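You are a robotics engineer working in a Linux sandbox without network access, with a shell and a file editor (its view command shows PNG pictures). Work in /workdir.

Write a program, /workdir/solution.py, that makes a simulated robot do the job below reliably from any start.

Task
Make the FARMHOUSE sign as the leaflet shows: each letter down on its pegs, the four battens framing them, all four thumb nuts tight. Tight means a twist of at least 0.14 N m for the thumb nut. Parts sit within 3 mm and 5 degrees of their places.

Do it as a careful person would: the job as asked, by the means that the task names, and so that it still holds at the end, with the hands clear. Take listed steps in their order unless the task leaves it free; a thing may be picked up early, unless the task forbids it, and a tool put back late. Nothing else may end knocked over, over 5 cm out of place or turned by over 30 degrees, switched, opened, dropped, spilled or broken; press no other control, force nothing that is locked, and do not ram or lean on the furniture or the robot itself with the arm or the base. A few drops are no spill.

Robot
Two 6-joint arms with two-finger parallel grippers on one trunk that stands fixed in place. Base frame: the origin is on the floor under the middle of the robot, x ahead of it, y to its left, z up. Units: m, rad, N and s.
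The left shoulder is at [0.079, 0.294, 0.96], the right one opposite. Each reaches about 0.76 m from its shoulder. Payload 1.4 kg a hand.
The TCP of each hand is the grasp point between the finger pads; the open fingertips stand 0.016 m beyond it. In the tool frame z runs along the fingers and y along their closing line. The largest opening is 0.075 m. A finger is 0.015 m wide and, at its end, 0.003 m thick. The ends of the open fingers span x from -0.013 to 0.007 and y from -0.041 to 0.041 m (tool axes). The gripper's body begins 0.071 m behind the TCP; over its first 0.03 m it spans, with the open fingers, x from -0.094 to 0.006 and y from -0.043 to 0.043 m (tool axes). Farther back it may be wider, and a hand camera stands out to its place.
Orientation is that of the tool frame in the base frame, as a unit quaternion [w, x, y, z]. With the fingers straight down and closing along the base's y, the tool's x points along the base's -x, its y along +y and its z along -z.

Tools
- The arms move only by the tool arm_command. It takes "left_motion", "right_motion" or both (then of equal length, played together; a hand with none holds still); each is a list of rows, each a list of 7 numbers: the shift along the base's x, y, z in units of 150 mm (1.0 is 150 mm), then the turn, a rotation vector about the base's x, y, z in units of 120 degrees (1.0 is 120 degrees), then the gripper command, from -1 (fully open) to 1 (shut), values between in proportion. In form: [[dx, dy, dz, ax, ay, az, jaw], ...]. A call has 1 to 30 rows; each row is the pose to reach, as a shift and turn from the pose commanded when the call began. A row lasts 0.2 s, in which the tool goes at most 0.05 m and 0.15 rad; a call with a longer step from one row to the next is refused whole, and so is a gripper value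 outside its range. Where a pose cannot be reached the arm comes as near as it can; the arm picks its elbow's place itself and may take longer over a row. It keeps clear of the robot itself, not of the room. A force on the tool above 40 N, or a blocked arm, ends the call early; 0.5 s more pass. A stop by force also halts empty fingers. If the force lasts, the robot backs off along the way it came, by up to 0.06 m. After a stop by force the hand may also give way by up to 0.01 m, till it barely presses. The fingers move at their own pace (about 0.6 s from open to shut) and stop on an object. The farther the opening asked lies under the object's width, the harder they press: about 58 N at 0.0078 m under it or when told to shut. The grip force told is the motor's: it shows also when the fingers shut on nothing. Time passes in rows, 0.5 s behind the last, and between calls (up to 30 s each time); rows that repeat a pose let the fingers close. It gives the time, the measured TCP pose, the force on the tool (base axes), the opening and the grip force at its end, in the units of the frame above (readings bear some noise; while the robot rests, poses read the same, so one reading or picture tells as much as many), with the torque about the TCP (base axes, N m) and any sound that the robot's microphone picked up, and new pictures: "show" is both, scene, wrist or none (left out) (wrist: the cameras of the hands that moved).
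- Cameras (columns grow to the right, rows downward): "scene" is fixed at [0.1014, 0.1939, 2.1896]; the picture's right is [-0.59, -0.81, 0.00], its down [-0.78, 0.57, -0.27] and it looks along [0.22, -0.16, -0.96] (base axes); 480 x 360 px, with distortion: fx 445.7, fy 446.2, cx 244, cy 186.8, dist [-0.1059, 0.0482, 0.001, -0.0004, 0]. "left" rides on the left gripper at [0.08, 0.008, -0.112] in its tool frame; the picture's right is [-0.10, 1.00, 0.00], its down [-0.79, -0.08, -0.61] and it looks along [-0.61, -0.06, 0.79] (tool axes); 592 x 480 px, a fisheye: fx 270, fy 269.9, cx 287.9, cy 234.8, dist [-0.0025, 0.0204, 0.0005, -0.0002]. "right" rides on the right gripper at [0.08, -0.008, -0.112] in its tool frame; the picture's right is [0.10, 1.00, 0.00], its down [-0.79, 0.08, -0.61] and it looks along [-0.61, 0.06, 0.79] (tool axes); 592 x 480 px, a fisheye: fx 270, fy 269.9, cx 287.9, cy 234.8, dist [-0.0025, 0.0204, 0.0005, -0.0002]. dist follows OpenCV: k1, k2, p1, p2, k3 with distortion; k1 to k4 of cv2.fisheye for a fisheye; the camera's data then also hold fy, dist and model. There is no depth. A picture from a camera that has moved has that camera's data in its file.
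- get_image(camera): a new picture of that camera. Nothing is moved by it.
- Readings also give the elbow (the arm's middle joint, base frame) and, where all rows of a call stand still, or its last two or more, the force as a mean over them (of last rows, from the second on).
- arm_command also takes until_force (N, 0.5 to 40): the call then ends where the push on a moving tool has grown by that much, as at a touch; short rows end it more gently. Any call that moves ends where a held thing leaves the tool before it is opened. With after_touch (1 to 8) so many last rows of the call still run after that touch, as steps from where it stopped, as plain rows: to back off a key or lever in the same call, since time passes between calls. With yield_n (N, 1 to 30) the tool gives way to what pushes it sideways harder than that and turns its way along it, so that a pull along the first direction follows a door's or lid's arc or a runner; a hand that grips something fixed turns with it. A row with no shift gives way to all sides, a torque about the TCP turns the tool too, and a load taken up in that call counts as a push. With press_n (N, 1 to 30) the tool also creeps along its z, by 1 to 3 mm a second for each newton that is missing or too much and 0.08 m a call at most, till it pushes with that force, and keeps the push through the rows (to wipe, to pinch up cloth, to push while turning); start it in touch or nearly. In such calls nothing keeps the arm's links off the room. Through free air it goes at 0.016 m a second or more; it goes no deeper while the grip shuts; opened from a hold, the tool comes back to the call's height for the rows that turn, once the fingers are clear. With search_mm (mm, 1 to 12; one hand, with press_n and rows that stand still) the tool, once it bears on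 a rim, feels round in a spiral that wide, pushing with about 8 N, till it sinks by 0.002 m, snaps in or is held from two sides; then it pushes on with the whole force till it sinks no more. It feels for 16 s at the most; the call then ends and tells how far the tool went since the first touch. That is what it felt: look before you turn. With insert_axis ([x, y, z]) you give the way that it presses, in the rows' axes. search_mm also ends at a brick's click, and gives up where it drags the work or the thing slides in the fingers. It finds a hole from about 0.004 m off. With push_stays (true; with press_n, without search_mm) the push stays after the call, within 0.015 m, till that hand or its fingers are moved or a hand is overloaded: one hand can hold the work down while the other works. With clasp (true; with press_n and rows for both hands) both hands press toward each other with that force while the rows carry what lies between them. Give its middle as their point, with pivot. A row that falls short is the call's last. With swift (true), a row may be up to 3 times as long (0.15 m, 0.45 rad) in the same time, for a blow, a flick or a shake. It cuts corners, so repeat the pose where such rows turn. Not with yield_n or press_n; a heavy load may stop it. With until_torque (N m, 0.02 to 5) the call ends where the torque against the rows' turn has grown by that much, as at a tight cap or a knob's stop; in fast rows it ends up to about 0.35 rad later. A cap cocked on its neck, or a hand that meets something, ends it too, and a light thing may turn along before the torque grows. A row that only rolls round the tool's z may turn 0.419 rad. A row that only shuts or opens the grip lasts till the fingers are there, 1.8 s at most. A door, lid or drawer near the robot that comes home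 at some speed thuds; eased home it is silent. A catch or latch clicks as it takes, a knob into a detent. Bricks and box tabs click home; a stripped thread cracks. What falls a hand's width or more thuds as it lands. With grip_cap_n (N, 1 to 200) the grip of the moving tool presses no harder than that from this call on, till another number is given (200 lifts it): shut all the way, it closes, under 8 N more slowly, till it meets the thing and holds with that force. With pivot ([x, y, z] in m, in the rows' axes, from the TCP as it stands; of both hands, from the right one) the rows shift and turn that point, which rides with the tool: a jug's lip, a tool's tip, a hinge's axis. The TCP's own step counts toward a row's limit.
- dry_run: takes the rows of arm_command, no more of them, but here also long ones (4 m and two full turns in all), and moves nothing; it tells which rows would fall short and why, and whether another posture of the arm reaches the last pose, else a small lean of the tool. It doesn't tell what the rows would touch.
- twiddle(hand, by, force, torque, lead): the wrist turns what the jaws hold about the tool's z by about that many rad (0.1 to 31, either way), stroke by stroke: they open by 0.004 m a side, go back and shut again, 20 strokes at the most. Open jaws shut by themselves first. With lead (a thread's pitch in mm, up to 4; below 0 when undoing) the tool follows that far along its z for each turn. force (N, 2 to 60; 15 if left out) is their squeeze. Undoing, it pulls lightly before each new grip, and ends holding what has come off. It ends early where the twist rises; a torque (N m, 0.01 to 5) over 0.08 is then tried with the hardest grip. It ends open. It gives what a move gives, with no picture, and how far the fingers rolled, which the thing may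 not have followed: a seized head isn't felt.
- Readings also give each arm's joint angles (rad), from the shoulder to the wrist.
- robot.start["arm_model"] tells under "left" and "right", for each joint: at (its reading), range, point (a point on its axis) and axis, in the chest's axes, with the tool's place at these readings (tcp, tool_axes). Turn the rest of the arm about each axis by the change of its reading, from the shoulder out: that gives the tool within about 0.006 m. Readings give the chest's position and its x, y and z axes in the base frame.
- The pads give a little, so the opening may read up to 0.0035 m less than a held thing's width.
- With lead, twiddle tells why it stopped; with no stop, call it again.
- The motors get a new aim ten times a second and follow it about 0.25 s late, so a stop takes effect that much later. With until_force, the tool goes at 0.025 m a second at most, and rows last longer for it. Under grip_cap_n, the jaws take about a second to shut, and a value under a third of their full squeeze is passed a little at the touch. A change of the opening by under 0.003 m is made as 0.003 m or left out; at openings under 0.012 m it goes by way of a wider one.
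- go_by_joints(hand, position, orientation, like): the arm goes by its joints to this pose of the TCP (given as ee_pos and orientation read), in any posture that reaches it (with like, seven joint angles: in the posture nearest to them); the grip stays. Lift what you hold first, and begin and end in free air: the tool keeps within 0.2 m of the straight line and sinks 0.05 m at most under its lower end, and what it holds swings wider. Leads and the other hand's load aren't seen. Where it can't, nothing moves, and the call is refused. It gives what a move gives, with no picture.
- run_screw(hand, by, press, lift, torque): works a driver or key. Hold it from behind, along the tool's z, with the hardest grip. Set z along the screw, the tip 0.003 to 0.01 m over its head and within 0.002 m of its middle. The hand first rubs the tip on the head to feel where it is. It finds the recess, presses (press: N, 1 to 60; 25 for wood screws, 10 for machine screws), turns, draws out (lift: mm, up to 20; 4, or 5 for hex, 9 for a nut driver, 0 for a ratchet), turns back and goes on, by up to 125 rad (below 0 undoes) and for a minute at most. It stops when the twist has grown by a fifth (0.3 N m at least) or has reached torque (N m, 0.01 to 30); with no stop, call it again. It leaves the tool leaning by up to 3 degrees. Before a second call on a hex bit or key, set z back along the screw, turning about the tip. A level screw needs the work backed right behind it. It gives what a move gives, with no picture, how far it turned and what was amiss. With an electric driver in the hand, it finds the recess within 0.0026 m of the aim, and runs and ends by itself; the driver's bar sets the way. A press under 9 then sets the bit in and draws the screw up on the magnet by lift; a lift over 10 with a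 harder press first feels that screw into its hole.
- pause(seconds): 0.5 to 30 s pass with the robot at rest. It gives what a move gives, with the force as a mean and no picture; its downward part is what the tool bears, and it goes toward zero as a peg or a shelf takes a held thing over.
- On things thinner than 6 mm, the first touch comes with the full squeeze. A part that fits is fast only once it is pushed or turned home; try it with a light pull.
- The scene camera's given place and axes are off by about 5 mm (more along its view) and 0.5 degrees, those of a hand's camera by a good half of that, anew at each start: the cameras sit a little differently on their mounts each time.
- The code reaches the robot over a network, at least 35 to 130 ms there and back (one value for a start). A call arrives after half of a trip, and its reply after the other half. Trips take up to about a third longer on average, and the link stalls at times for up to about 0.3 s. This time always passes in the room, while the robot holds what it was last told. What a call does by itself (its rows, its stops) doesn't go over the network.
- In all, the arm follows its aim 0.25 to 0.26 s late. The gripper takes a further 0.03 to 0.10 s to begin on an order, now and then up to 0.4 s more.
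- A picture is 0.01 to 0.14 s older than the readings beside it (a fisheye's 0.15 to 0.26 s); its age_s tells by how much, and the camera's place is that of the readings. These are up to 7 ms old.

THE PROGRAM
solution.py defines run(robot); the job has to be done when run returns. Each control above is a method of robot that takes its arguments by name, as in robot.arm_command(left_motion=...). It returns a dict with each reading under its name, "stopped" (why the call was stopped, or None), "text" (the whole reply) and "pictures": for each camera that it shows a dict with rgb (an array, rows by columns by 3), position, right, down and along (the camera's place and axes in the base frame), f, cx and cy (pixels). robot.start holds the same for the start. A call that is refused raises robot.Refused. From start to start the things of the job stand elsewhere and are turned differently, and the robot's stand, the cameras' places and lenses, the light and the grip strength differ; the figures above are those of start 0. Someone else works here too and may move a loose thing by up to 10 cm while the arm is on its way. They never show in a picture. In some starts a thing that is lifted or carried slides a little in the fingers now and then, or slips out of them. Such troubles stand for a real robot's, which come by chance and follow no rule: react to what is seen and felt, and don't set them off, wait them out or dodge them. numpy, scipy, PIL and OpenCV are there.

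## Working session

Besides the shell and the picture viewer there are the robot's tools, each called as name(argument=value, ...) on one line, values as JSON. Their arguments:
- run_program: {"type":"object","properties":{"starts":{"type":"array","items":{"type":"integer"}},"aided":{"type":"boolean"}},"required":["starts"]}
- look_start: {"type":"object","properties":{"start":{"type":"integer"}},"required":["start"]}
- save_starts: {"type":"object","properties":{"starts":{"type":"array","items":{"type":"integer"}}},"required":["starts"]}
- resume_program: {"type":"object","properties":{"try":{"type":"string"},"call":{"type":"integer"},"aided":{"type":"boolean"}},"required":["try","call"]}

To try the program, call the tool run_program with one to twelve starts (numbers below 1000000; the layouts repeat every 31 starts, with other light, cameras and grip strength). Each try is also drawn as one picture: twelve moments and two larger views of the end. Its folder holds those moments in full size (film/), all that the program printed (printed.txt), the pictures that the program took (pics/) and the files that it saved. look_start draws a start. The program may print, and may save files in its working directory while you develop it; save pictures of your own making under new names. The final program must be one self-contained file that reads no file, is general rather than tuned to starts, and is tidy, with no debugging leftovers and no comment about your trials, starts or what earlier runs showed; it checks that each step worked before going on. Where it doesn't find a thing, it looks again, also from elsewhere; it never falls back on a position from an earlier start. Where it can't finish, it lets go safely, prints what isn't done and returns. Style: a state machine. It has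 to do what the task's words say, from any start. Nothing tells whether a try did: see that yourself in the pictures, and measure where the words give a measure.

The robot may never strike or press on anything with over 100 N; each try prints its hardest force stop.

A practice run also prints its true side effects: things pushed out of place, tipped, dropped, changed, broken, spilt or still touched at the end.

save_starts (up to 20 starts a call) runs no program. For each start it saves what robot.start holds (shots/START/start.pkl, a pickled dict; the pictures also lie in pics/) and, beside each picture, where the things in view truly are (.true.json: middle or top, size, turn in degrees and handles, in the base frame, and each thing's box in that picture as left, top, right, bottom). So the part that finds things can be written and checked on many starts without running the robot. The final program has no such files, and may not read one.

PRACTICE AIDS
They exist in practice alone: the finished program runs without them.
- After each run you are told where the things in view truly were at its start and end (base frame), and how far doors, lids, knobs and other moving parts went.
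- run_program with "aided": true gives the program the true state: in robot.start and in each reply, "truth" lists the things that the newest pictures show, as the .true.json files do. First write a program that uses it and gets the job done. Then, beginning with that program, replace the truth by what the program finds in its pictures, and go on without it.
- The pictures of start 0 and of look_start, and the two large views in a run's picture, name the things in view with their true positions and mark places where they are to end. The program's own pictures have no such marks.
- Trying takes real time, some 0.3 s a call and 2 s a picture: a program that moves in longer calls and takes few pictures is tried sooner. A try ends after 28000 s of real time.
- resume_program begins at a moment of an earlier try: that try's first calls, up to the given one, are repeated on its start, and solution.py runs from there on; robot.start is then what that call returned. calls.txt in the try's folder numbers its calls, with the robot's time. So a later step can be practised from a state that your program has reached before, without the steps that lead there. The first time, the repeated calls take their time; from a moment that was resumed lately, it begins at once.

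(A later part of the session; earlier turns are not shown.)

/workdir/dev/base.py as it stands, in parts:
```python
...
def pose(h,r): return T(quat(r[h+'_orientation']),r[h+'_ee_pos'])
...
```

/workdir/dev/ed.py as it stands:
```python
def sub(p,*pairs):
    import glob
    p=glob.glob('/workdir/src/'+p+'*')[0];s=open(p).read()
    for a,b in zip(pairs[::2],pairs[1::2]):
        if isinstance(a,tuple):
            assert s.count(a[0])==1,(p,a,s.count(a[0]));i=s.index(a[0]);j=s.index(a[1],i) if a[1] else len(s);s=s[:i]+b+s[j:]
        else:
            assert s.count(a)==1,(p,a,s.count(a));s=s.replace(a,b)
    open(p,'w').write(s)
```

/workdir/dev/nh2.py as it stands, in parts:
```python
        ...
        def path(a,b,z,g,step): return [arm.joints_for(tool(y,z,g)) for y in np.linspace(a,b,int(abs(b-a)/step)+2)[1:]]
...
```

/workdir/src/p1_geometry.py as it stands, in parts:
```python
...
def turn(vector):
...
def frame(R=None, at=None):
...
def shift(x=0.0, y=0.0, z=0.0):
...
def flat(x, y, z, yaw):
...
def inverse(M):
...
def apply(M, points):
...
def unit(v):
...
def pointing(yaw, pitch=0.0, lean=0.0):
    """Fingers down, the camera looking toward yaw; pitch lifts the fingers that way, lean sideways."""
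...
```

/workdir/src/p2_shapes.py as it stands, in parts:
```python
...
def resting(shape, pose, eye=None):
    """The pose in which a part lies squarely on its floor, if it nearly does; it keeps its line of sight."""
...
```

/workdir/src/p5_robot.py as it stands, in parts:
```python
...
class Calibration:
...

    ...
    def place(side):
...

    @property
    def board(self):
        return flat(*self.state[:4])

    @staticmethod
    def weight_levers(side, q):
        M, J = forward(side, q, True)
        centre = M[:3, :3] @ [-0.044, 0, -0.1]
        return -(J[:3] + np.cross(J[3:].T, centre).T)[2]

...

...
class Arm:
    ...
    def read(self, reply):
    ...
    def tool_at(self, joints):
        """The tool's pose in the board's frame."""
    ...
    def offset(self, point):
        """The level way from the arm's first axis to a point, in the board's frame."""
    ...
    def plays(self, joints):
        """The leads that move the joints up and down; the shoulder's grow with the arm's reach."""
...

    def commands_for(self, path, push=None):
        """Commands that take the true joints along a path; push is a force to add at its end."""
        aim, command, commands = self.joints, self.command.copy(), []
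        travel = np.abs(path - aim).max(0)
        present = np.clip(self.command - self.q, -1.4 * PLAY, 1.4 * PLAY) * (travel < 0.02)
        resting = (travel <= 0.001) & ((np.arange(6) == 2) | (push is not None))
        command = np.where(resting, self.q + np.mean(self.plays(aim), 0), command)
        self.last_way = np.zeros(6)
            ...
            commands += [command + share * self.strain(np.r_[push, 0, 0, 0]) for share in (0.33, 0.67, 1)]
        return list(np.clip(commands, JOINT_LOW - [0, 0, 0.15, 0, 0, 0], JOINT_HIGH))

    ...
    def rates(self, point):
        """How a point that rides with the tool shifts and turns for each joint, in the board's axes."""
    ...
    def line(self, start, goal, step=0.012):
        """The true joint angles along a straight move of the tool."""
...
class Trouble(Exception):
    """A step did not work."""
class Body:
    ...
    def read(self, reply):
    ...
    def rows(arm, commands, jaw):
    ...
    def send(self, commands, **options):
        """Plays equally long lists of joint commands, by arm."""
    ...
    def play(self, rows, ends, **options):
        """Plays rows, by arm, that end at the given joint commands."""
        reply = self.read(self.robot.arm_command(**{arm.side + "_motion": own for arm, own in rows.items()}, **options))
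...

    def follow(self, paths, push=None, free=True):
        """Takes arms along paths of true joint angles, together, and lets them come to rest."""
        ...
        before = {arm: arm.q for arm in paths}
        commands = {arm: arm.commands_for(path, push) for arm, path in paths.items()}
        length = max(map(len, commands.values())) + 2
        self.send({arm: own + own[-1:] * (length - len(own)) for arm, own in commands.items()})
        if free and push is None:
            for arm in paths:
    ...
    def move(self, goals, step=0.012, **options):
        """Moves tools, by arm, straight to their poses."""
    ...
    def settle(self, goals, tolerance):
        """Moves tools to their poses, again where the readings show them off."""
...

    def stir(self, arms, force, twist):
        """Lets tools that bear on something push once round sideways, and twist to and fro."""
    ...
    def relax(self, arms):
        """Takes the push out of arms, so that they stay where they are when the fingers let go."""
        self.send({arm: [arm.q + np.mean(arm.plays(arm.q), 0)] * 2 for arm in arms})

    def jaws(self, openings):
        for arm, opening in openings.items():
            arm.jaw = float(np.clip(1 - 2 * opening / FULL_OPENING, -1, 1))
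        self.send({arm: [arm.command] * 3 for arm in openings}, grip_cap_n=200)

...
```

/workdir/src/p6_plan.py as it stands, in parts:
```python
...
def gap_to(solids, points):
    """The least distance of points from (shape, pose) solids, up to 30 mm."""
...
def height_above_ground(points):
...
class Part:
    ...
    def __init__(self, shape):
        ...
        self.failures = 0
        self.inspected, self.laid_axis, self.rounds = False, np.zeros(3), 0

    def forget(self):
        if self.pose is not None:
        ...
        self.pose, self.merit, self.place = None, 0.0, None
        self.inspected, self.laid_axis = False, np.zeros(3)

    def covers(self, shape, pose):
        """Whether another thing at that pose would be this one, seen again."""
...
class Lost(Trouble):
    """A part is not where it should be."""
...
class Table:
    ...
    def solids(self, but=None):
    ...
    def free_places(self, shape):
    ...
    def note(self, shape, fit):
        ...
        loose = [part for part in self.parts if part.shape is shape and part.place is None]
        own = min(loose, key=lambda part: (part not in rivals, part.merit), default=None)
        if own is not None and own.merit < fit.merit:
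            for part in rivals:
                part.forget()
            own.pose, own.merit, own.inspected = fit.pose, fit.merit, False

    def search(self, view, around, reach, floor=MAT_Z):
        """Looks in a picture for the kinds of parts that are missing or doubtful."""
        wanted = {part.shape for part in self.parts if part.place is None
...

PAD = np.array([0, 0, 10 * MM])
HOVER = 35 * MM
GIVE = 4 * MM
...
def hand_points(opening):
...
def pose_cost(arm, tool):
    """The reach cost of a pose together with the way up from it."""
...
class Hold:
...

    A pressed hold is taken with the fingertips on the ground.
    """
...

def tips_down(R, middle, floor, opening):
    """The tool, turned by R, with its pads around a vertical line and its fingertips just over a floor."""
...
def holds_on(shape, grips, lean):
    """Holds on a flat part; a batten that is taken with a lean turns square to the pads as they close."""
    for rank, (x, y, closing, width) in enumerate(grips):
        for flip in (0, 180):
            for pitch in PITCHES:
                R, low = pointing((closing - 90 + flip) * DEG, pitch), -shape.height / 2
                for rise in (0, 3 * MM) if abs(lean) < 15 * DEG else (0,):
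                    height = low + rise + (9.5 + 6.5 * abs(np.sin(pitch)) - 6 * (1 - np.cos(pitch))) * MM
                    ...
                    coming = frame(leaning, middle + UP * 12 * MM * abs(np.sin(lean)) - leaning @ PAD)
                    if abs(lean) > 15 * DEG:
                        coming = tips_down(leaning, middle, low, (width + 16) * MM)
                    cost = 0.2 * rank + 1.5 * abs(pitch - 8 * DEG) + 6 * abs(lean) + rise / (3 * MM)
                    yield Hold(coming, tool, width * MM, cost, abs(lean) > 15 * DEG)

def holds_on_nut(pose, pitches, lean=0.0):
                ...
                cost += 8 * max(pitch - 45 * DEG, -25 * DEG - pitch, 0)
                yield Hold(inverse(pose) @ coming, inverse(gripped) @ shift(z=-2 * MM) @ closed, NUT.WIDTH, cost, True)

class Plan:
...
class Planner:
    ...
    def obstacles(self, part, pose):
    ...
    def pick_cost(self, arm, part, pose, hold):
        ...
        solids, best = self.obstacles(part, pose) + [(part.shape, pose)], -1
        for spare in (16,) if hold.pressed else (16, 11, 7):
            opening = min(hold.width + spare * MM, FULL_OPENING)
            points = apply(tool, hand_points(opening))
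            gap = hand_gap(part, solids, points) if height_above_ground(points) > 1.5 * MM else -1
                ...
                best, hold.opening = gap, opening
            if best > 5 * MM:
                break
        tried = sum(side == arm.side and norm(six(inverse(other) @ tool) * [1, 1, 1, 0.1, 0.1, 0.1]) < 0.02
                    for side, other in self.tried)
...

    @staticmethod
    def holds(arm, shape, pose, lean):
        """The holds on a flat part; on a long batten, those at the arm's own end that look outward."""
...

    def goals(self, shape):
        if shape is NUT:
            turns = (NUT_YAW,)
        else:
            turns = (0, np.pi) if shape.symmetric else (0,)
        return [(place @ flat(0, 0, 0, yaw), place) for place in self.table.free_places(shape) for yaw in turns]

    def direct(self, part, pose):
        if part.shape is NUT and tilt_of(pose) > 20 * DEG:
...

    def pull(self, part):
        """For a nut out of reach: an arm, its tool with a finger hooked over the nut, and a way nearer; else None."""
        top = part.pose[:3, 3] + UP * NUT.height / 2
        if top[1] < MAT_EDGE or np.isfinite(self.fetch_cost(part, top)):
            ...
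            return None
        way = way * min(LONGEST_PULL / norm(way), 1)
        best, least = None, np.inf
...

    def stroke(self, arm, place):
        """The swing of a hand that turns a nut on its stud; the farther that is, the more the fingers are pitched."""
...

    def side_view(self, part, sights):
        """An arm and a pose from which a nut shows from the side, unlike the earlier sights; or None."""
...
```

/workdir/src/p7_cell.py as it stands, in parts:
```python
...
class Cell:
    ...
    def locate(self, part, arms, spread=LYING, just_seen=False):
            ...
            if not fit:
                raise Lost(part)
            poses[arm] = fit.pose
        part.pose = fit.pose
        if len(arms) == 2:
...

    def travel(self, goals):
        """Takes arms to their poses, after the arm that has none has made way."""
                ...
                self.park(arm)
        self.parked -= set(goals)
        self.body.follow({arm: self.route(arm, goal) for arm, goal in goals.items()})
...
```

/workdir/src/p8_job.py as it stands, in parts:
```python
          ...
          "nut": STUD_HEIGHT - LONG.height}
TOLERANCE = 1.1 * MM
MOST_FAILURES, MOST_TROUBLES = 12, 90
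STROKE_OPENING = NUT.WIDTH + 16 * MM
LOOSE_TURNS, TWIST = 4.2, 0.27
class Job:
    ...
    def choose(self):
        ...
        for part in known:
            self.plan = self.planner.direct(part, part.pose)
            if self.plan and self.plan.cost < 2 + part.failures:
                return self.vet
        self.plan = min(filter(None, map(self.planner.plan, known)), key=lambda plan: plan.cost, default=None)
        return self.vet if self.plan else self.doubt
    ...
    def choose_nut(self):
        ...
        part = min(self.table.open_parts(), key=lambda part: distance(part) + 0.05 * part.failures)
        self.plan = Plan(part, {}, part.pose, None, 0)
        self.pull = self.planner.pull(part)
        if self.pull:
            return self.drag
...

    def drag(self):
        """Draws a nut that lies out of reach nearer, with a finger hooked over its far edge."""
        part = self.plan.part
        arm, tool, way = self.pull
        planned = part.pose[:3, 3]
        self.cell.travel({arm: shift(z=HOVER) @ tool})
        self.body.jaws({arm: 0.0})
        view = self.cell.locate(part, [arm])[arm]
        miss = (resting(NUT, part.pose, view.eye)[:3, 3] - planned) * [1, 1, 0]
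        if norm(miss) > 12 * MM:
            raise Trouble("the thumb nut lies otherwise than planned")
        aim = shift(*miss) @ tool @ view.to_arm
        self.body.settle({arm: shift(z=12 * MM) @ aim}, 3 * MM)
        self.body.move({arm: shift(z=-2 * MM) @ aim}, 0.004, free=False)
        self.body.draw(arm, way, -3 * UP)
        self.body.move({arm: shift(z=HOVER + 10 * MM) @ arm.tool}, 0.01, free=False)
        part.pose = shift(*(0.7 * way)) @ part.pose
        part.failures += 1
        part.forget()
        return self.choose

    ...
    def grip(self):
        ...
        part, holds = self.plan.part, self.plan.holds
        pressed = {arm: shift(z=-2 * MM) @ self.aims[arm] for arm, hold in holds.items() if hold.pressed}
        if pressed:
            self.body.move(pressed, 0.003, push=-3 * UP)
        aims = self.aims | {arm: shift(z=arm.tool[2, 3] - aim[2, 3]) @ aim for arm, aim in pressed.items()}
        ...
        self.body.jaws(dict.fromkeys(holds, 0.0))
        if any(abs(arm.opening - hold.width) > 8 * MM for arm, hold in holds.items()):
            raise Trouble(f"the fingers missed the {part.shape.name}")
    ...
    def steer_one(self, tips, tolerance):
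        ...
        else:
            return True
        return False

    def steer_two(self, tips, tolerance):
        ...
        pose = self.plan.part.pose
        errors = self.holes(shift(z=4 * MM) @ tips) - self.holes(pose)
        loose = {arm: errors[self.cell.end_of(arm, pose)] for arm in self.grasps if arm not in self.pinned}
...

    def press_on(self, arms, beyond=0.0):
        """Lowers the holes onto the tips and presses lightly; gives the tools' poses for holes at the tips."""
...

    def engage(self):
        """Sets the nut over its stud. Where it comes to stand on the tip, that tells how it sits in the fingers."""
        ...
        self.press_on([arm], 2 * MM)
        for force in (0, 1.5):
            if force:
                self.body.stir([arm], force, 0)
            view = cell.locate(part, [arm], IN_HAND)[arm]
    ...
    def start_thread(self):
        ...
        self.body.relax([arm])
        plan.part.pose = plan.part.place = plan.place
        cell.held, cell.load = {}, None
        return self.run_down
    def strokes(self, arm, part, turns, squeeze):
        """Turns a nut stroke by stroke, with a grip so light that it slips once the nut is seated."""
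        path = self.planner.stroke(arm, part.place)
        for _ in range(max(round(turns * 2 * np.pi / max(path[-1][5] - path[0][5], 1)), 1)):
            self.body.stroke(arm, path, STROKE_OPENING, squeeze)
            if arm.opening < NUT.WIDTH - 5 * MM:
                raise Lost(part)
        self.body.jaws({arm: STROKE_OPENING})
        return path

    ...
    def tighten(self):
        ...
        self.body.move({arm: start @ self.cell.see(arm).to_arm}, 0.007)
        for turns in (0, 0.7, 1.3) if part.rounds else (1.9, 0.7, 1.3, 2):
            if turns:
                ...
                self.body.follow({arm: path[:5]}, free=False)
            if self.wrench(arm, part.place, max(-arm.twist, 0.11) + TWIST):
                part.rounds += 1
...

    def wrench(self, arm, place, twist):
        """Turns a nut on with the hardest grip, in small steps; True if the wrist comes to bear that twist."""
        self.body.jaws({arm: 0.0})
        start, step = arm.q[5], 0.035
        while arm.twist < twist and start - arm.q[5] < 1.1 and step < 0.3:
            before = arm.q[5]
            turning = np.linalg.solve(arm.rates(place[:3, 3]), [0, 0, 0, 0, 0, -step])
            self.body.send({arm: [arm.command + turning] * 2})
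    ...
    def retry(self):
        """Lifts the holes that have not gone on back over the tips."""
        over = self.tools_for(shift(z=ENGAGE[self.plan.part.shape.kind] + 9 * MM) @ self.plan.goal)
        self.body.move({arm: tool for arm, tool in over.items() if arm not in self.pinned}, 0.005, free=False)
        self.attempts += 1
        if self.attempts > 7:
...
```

```bash
cd /workdir; cp -r src old/src_030; grep -n "MAT_EDGE" src/p2*.py; cat > dev/x23.py <<'E'
from ed import sub
sub('p5',
'''    def commands_for(self, path, push=None):
        """Commands that take the true joints along a path; push is a force to add at its end."""
''','''    @property
    def slack(self):
        """The command under which the arm neither moves nor pushes."""
        return self.q + np.mean(self.plays(self.q), 0)

    def commands_for(self, path, push=None, bearing=None):
        """Commands that take the true joints along a path; push is a force to add at its end, bearing one all along."""
''',
'''        present = np.clip(self.command - self.q, -1.4 * PLAY, 1.4 * PLAY) * (travel < 0.02)
''','''        up, down = self.plays(aim)
        present = np.clip(self.command - self.q, 1.4 * down, 1.4 * up) * (travel < 0.02)
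''',
'np.where(resting, self.q + np.mean(self.plays(aim), 0), command)','np.where(resting, self.slack, command)',
'''        return list(np.clip(commands, JOINT_LOW''','''        if bearing is not None:
            strain = self.strain(np.r_[bearing, 0, 0, 0])
            commands = [self.command + share * strain for share in (0.33, 0.67, 1, 1)] + list(commands + strain)
        return list(np.clip(commands, JOINT_LOW''',
('''        """Plays rows, by arm, that end''','''    def follow('''),
'''        """Plays rows, by arm, that end at the given joint commands. A stop resets the commands of both arms."""
        reply = self.read(self.robot.arm_command(**{arm.side + "_motion": own for arm, own in rows.items()}, **options))
        if reply["stopped"] or "short" in reply["text"]:
            for arm in self.arms.values():
                arm.command, arm.in_step = arm.q.copy(), False
            raise Trouble("the move ended early: " + (reply["stopped"] or "out of reach"))
        for arm, end in ends.items():
            arm.command = end

''',
'def follow(self, paths, push=None, free=True):','def follow(self, paths, push=None, bearing=None, free=True):',
'arm.commands_for(path, push) for','arm.commands_for(path, push, bearing) for',
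'if free and push is None:','if free and push is None and bearing is None:',
('''    def stir(self, arms''','''    def stroke('''),
'''    def stir(self, arm, force, twist):
        """Lets a tool that bears on something push once round sideways, and twist to and fro."""
        wrenches = [np.r_[force * np.cos(angle), force * np.sin(angle), 0, 0, 0, twist * np.sin(2 * angle + force)]
                    for angle in np.arange(0, 391, 30) * DEG] + [np.zeros(6)]
        self.send({arm: [arm.command + arm.strain(wrench) for wrench in wrenches]})

''',
'''{arm: [arm.q + np.mean(arm.plays(arm.q), 0)] * 2 for arm in arms}''','{arm: [arm.slack] * 2 for arm in arms}',
'def jaws(self, openings):','def jaws(self, openings, squeeze=200):',
'for arm in openings}, grip_cap_n=200)','for arm in openings}, grip_cap_n=squeeze)')

sub('p6',
'''        self.inspected, self.laid_axis = False, np.zeros(3)

    def covers''','''        self.inspected, self.laid_axis, self.rounds = False, np.zeros(3), 0

    def covers''',
'''PAD = np.array([0, 0, 10 * MM])
''','''PAD, KNOB = np.array([0, 0, 10 * MM]), np.array([-3 * MM, 0, 10 * MM])
''',
('''    A pressed hold is taken''','''def tips_down'''),
'''    A pressed hold is taken with the fingertips on the ground. The spares are by how much the jaws may come wider.
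    """

    def __init__(self, coming, tool, width, cost, spares, pressed):
        self.coming, self.tool, self.width, self.cost, self.pressed = coming, tool, width, cost, pressed
        self.openings = [min(width + spare * MM, FULL_OPENING) for spare in spares]
        self.opening = self.openings[0]


''',
'''    for rank, (x, y, closing, width) in enumerate(grips):
''','''    pressed = abs(lean) > 15 * DEG
    spares = (28, 16) if pressed else (16, 11, 7)
    for rank, (x, y, closing, width) in enumerate(grips):
''',
'for rise in (0, 3 * MM) if abs(lean) < 15 * DEG else (0,):','for rise in (0,) if pressed else (0, 3 * MM):',
'''                    if abs(lean) > 15 * DEG:
                        coming = tips_down(leaning, middle, low, (width + 16) * MM)''','''                    if pressed:
                        coming = tips_down(leaning, middle, low, (width + spares[0]) * MM)''',
'width * MM, cost, abs(lean) > 15 * DEG)','width * MM, cost, spares, pressed)',
'''                yield Hold(inverse(pose) @ coming, inverse(gripped) @ shift(z=-2 * MM) @ closed, NUT.WIDTH, cost, True)''',
'''                tool = inverse(gripped) @ shift(z=-2 * MM) @ closed
                yield Hold(inverse(pose) @ coming, tool, NUT.WIDTH, cost, (16,), True)''',
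'''        for spare in (16,) if hold.pressed else (16, 11, 7):
            opening = min(hold.width + spare * MM, FULL_OPENING)
''','''        for opening in hold.openings:
''',
'''            if best > 5 * MM:
                break
        tried''','''            if best > 5 * MM:
                break
        tried''',
('''    def goals(self''','''    def direct('''),
'''    def goals(self, shape):
        """The (goal, place) pairs of a shape; the far long batten goes on first."""
        places = self.table.free_places(shape)
        turns = (NUT_YAW,) if shape is NUT else (0, np.pi) if shape.symmetric else (0,)
        return [(place @ flat(0, 0, 0, yaw), place) for place in (places[-1:] if shape is LONG else places) for yaw in turns]

''',
('''    def pull(self, part):''','''        top = part.pose'''),
'''    def pull_nut(self, part):
        """For a nut out of reach: by arm, a tool that is hooked over the nut, and a way nearer; else None."""
''',
('''        way = way * min(LONGEST_PULL''','''    @staticmethod
    def swing'''),
'''        return self.hooks(part, {arm: (top, way * min(LONGEST_PULL / norm(way), 1))}, 17 * MM, 42 * DEG)

    def pull_batten(self, part):
        """The same for a long batten. One that lies behind the mat comes as far as the mat's edge."""
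        nearest = MAT_EDGE + 3 * MM if part.pose[1, 3] > MAT_EDGE + 5 * MM else 0.1
        tops = {arm: apply(part.pose, (0.22 * arm.outward * np.sign(part.pose[0, 0]), 0, LONG.height / 2)) for arm in self.arms}
        ways = {arm: (top, np.array([0, np.clip(nearest - top[1], -LONGEST_PULL, 0), 0])) for arm, top in tops.items()}
        way = min((way for _, way in ways.values()), key=lambda way: way[1])
        swept = np.vstack([apply(shift(*(share * way)) @ part.pose, LONG.rim) for share in (0.5, 1)])
        if norm(way) < 20 * MM or gap_to(self.table.solids(but=part), swept) < 5 * MM:
            return None
        return self.hooks(part, ways, 20 * MM, 24 * DEG)

    def hooks(self, part, ways, beyond, steepest):
        """For each arm's point on a part and way to go, the best pose with the fingertips behind that point."""
        pull = {}
        for arm, (top, way) in ways.items():
            away, least = arm.offset(top), np.inf
            for yaw in np.arctan2(away[1], away[0]) + np.arange(-45, 46, 15) * DEG:
                for pitch in np.arange(steepest, 67 * DEG, 3 * DEG):
                    for roll in np.array([-90, -75, 75, 90]) * DEG:
                        R = pointing(yaw, pitch) @ turn(UP * roll)
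                        tool = frame(R, top + unit(R[:, 2] * [1, 1, 0]) * beyond - R[:, 2] * 16 * MM)
                        stroke = [shift(*(share * way - UP * 3 * MM)) @ tool for share in (0, 1)]
                        cost = max(pose_cost(arm, pose) for pose in stroke) + 6 * pitch + abs(np.cos(roll))
                        cost += 3 * norm(unit(R[:, 2] * [1, 1, 0]) + unit(way))
                        if cost < least:
                            points = np.vstack([apply(pose, hand_points(0)) for pose in stroke])
                            if min(height_above_ground(points), gap_to(self.obstacles(part, part.pose), points)) > 3 * MM:
                                pull[arm], least = (tool, way), cost
        return pull if len(pull) == len(ways) else None

''',
('''    def stroke(self, arm, place):''','''    def side_view'''),
'''    def stroke(self, arm, part):
        """The swing of a hand that turns a nut on its stud; the farther that is, the more the fingers are pitched."""
        pitch = np.interp(norm(arm.offset(part.place[:3, 3])), (0.45, 0.53), (10 * DEG, 26 * DEG))
        knob = KNOB + ((0, -2.5, 2)[part.failures % 3] * MM, 0, 0)
        return self.swing(arm, part.place, frame(pointing(0, pitch)) @ frame(at=-knob), LONG.height + 20 * MM)

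''')

sub('p8',
'''TOLERANCE = 1.1 * MM
''','''TOLERANCE = 1.1 * MM
PRESS = -5 * UP
''',
'''default=None)
        return self.vet if self.plan else self.doubt
''','''default=None)
        if known[0].shape is LONG and (not self.plan or self.plan.cost > 4.5):
            self.pull = self.planner.pull_batten(known[0])
            if self.pull:
                self.plan = Plan(known[0], {}, known[0].pose, None, 0)
                return self.drag
        return self.vet if self.plan else self.doubt
''',
'''        self.plan = Plan(part, {}, part.pose, None, 0)
        self.pull = self.planner.pull(part)
''','''        for place in self.table.free_places(NUT):
            if norm((place[:3, 3] - part.pose[:3, 3]) * [1, 1, 0.5]) < 8 * MM:
                part.pose = part.place = place
                return self.choose
        self.plan = Plan(part, {}, part.pose, None, 0)
        self.pull = self.planner.pull_nut(part)
''',
('''    def drag(self):''','''        part.failures += 1
        part.forget()'''),
'''    def drag(self):
        """Draws a part that lies too far away nearer, with a finger hooked over its far edge."""
        part, planned, aims = self.plan.part, self.plan.goal, {}
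        self.cell.travel({arm: shift(z=HOVER) @ tool for arm, (tool, _) in self.pull.items()})
        self.body.jaws(dict.fromkeys(self.pull, 0.0))
        views = self.cell.locate(part, self.pull)
        for arm, (tool, _) in self.pull.items():
            if part.shape is NUT:
                part.pose = frame(planned[:3, :3], resting(NUT, part.pose, views[arm].eye)[:3, 3])
            miss = (part.pose @ inverse(planned) @ tool - tool)[:3, 3] * [1, 1, 0]
            if norm(miss) > 12 * MM:
                raise Trouble(f"the {part.shape.name} lies otherwise than planned")
            aims[arm] = shift(*miss) @ tool @ views[arm].to_arm
        self.body.settle({arm: shift(z=12 * MM) @ aim for arm, aim in aims.items()}, 3 * MM)
        self.body.move({arm: shift(z=-2 * MM) @ aim for arm, aim in aims.items()}, 0.004, free=False)
        self.body.move({arm: shift(*way) @ arm.tool for arm, (_, way) in self.pull.items()}, 0.005, bearing=-3 * UP)
        self.body.relax(aims)
        self.body.move({arm: shift(z=HOVER + 10 * MM) @ arm.tool for arm in aims}, 0.01, free=False)
        part.pose = shift(*(0.7 * np.mean([way for _, way in self.pull.values()], 0))) @ part.pose
''',
'''        plan = self.plan
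        for arm, hold in plan.holds.items():
''','''        plan = self.plan
        self.cell.make_way(plan.holds)
        for arm, hold in plan.holds.items():
''',
('''        pressed = {arm: shift(z=-2''','''        if any(abs(arm.opening'''),
'''        pressed = {arm: aim for arm, aim in self.aims.items() if holds[arm].pressed}
        rolls = bool(pressed) and part.shape is not NUT
        if rolls:
            self.body.jaws({arm: hold.width + 14 * MM for arm, hold in holds.items()})
        if pressed:
            self.body.move({arm: shift(z=-(2 + 3 * rolls) * MM) @ aim for arm, aim in pressed.items()}, 0.003, push=-3 * UP)
        if any(arm.tool[2, 3] > aim[2, 3] + 9 * MM for arm, aim in self.aims.items()):
            raise Trouble(f"the fingers stand on the {part.shape.name}")
        aims = self.aims | {arm: shift(z=arm.tool[2, 3] - aim[2, 3]) @ aim for arm, aim in pressed.items()}
        misses = {arm: six(inverse(aims[arm]) @ arm.tool) * [1, 0, 1, 0, 1, 0] for arm in holds}
        self.origins = self.aims
        for squeeze in (7, 200) if rolls else (200,):
            self.body.jaws(dict.fromkeys(holds, 0.0), squeeze)
''',
('''        errors = self.holes(shift(z=4 * MM) @ tips)''','''            return True
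        self.body.move({arm: shift(*error)'''),
'''        errors = (self.holes(shift(z=5 * MM) @ tips) - self.holes(pose)) * [not self.pinned, 1, 1]
        loose = {arm: errors[self.cell.end_of(arm, pose)] for arm in self.grasps if arm not in self.pinned}
        if all(norm(error[:2]) < tolerance + 0.6 * MM and abs(error[2]) < 4.5 * MM for error in loose.values()):
''',
('''    def press_on(self''','''    def engage('''),
'''    def at_tips(self):
        """The tools' poses with the holes at the tips of their pins."""
        return self.tools_for(shift(z=ENGAGE[self.plan.part.shape.kind]) @ self.plan.goal)

    def press_on(self, arms, beyond=0.0):
        """Lowers the holes onto the tips and presses lightly."""
        over, paths = self.at_tips(), {}
        for arm in arms:
            drop = min(over[arm][2, 3] - arm.tool[2, 3], -0.5 * MM) - beyond
            rate = arm.rates(self.holes(self.plan.part.pose).mean(0))[2, 1]
            paths[arm] = (list(np.linspace(arm.joints, arm.joints + np.eye(6)[1] * drop / rate, 4)[1:])
                          if len(over) == 1 else arm.line(arm.tool, shift(z=drop) @ arm.tool, 0.002))
        self.body.follow(paths, push=PRESS)

    def all_pinned(self):
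        """Notes the hands that have sunk below the tips."""
        self.pinned |= {arm for arm, tool in self.at_tips().items() if arm.tool[2, 3] < tool[2, 3] - 4.5 * MM}
        return len(self.pinned) == len(self.grasps)

    def insert(self):
        """Presses the holes onto their pins; a letter that stands on the tips is stirred."""
        shape = self.plan.part.shape
        self.press_on([arm for arm in self.grasps if arm not in self.pinned])
        if isinstance(shape, Batten):
            return self.rub
        for force in (1.5, 2.2):
            if not self.all_pinned():
                self.body.stir(*self.grasps, force, 0.12 * force)
        return self.seat if self.all_pinned() else self.retry

    def rub(self):
        """Sweeps a batten across its studs' tips while shaking it lengthwise, harder till it slides and drops on."""
        over, axes = self.at_tips(), self.plan.goal[:3, :2]
        bases = {arm: np.where([0, 1, 1, 0, 0, 0], arm.command, arm.slack + arm.strain(np.r_[PRESS, 0, 0, 0]) * (arm not in self.pinned))
                 for arm in over}
        sizes, middles = {arm: np.array([2.2, 2.0]) for arm in over}, {arm: np.zeros(2) for arm in over}
        for count in range(7):
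            if self.all_pinned():
                break
            way, commands = (-1) ** (count + self.attempts), {arm: [] for arm in over}
            for left in np.linspace(1, 0, 21)[1:]:
                twist = 0.25 * np.sin(7 * np.pi * left) * (len(over) == 1)
                for arm, (along, across) in sizes.items():
                    force = middles[arm] + way * np.array([along * np.cos(5 * np.pi * left), across - 1.3 * left])
                    force[1] *= arm not in self.pinned
                    commands[arm].append(bases[arm] + arm.strain(np.r_[axes @ force, 0, 0, twist]))
            self.body.send({arm: own + own[-1:] for arm, own in commands.items()})
            for arm, tool in over.items():
                lack = (2.5 + 0.3 * count) * np.array([0.8, 1]) - way * (arm.tool - tool)[:3, 3] @ axes / MM
                sizes[arm] = np.clip(sizes[arm] + 0.13 * lack, 0.8, (3, 3.6))
                middles[arm] = middles[arm] + 0.04 * way * lack
        if count:
            self.body.send({arm: [base] * 2 for arm, base in bases.items()})
        return self.retry if not self.all_pinned() else self.seat if len(over) == 1 else self.interlock

    def seat(self):
        """Pushes a part down along its pins, and eases it where it catches."""
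        (arm, home), = self.tools_for(self.plan.goal).items()
        for force in (0, 2, 3.2):
            if force:
                self.body.move({arm: shift(z=2 * MM) @ arm.tool}, 0.003, push=PRESS / 2)
                self.body.stir(arm, force, 0)
            self.body.move({arm: home}, 0.004, push=PRESS)
            if arm.tool[2, 3] < home[2, 3] + 4 * MM:
                return self.release
        self.pinned = set()
        return self.retry

    def interlock(self):
        """Pushes a long batten down between the short ones, bearing aside so that its laps clear their steps."""
        home, outward = self.tools_for(self.plan.goal), np.sign(self.plan.goal[1, 3])
        for along, across in ((0, 1.5), (0, 2.5), (2, 1.5), (-2, 1.5), (0, -1), (3, 2.5), (-3, 2.5)):
            self.body.move(home, 0.004, push=PRESS, bearing=(along, outward * across, 0))
            if all(arm.tool[2, 3] < tool[2, 3] + 4 * MM for arm, tool in home.items()):
                return self.release
            self.body.relax(home)
            self.body.move({arm: shift(z=3 * MM) @ arm.tool for arm in home}, 0.003, free=False)
        self.pinned = set()
        return self.retry

''',
'''        for force in (0, 1.5):
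            if force:
                self.body.stir([arm], force, 0)''','''        for force in (0, min(1.5 + 0.3 * self.attempts, 3)):
            if force:
                self.body.stir(arm, force, 0)''',
'''        plan.part.pose = plan.part.place = plan.place
        cell.held''','''        plan.part.pose, plan.part.place, plan.part.failures = plan.place, plan.place, 0
        cell.held''',
'''        path = self.planner.stroke(arm, part.place)
        for _ in''','''        path = self.planner.stroke(arm, part)
        for _ in''',
'''                raise Lost(part)
        self.body.jaws({arm: STROKE_OPENING})
        return path''','''                raise Trouble("the thumb nut slipped out of the fingers")
        self.body.jaws({arm: STROKE_OPENING})
        return path''',
'''        path = self.planner.stroke(arm, part.place)
        start = arm.tool_at(path[:5][-1 if part.rounds else 0])
''','''        path, may_be_seated = self.planner.stroke(arm, part), part.rounds or part.failures
        start = arm.tool_at(path[:5][-1 if may_be_seated else 0])
''',
'for turns in (0, 0.7, 1.3) if part.rounds else (1.9, 0.7, 1.3, 2):','for turns in (0 if may_be_seated else 1.9, 0.7, 1.3, 2):',
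'self.wrench(arm, part.place, max','self.wrench(arm, part, max',
'def wrench(self, arm, place, twist):','def wrench(self, arm, part, twist):',
'''        start, step = arm.q[5], 0.035
        while arm.twist < twist and start - arm.q[5] < 1.1 and step < 0.3:''','''        if arm.opening < NUT.WIDTH - 5 * MM:
            raise Lost(part) if part.failures > 3 else Trouble("the fingers missed the thumb nut")
        start, step = arm.q[5], 0.035
        while arm.twist < twist and start - arm.q[5] < 1.1 and step < 0.2:''',
'arm.rates(place[:3, 3]), [0, 0, 0, 0, 0, -step])','arm.rates(part.place[:3, 3]), [0, 0, 0, 0, 0, -step])',
'''        over = self.tools_for(shift(z=ENGAGE[self.plan.part.shape.kind] + 9 * MM) @ self.plan.goal)
        self.body.move({arm: tool for arm, tool in over.items() if arm not in self.pinned}, 0.005, free=False)
''','''        loose = {arm: shift(z=12 * MM) @ tool for arm, tool in self.at_tips().items() if arm not in self.pinned}
        self.body.move(loose, 0.005, free=False)
''')
sub('p7',
('''    def travel(self''','''        self.parked -= '''),
'''    def make_way(self, busy):
        for arm in self.arms:
            if arm not in busy:
                self.park(arm)

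    def travel(self, goals):
        """Takes arms to their poses, after the arm that has none has made way."""
        self.make_way(goals)
''')
E
cd dev; python3 x23.py && python3 lint.py; grep -n "stir\|\.draw\|\.pull(" ../src/*.py
```

```text
177:MAT_EDGE = MAT_PLACE[1, 3] + MAT.outline[:, 1].max()
unused []
unknown attrs set()
long [(2376, 137)]
../src/p5_robot.py:298:    def stir(self, arm, force, twist):
../src/p8_job.py:353:        """Presses the holes onto their pins; a letter that stands on the tips is stirred."""
../src/p8_job.py:360:                self.body.stir(*self.grasps, force, 0.12 * force)
../src/p8_job.py:394:                self.body.stir(arm, force, 0)
../src/p8_job.py:420:                self.body.stir(arm, force, 0)
```

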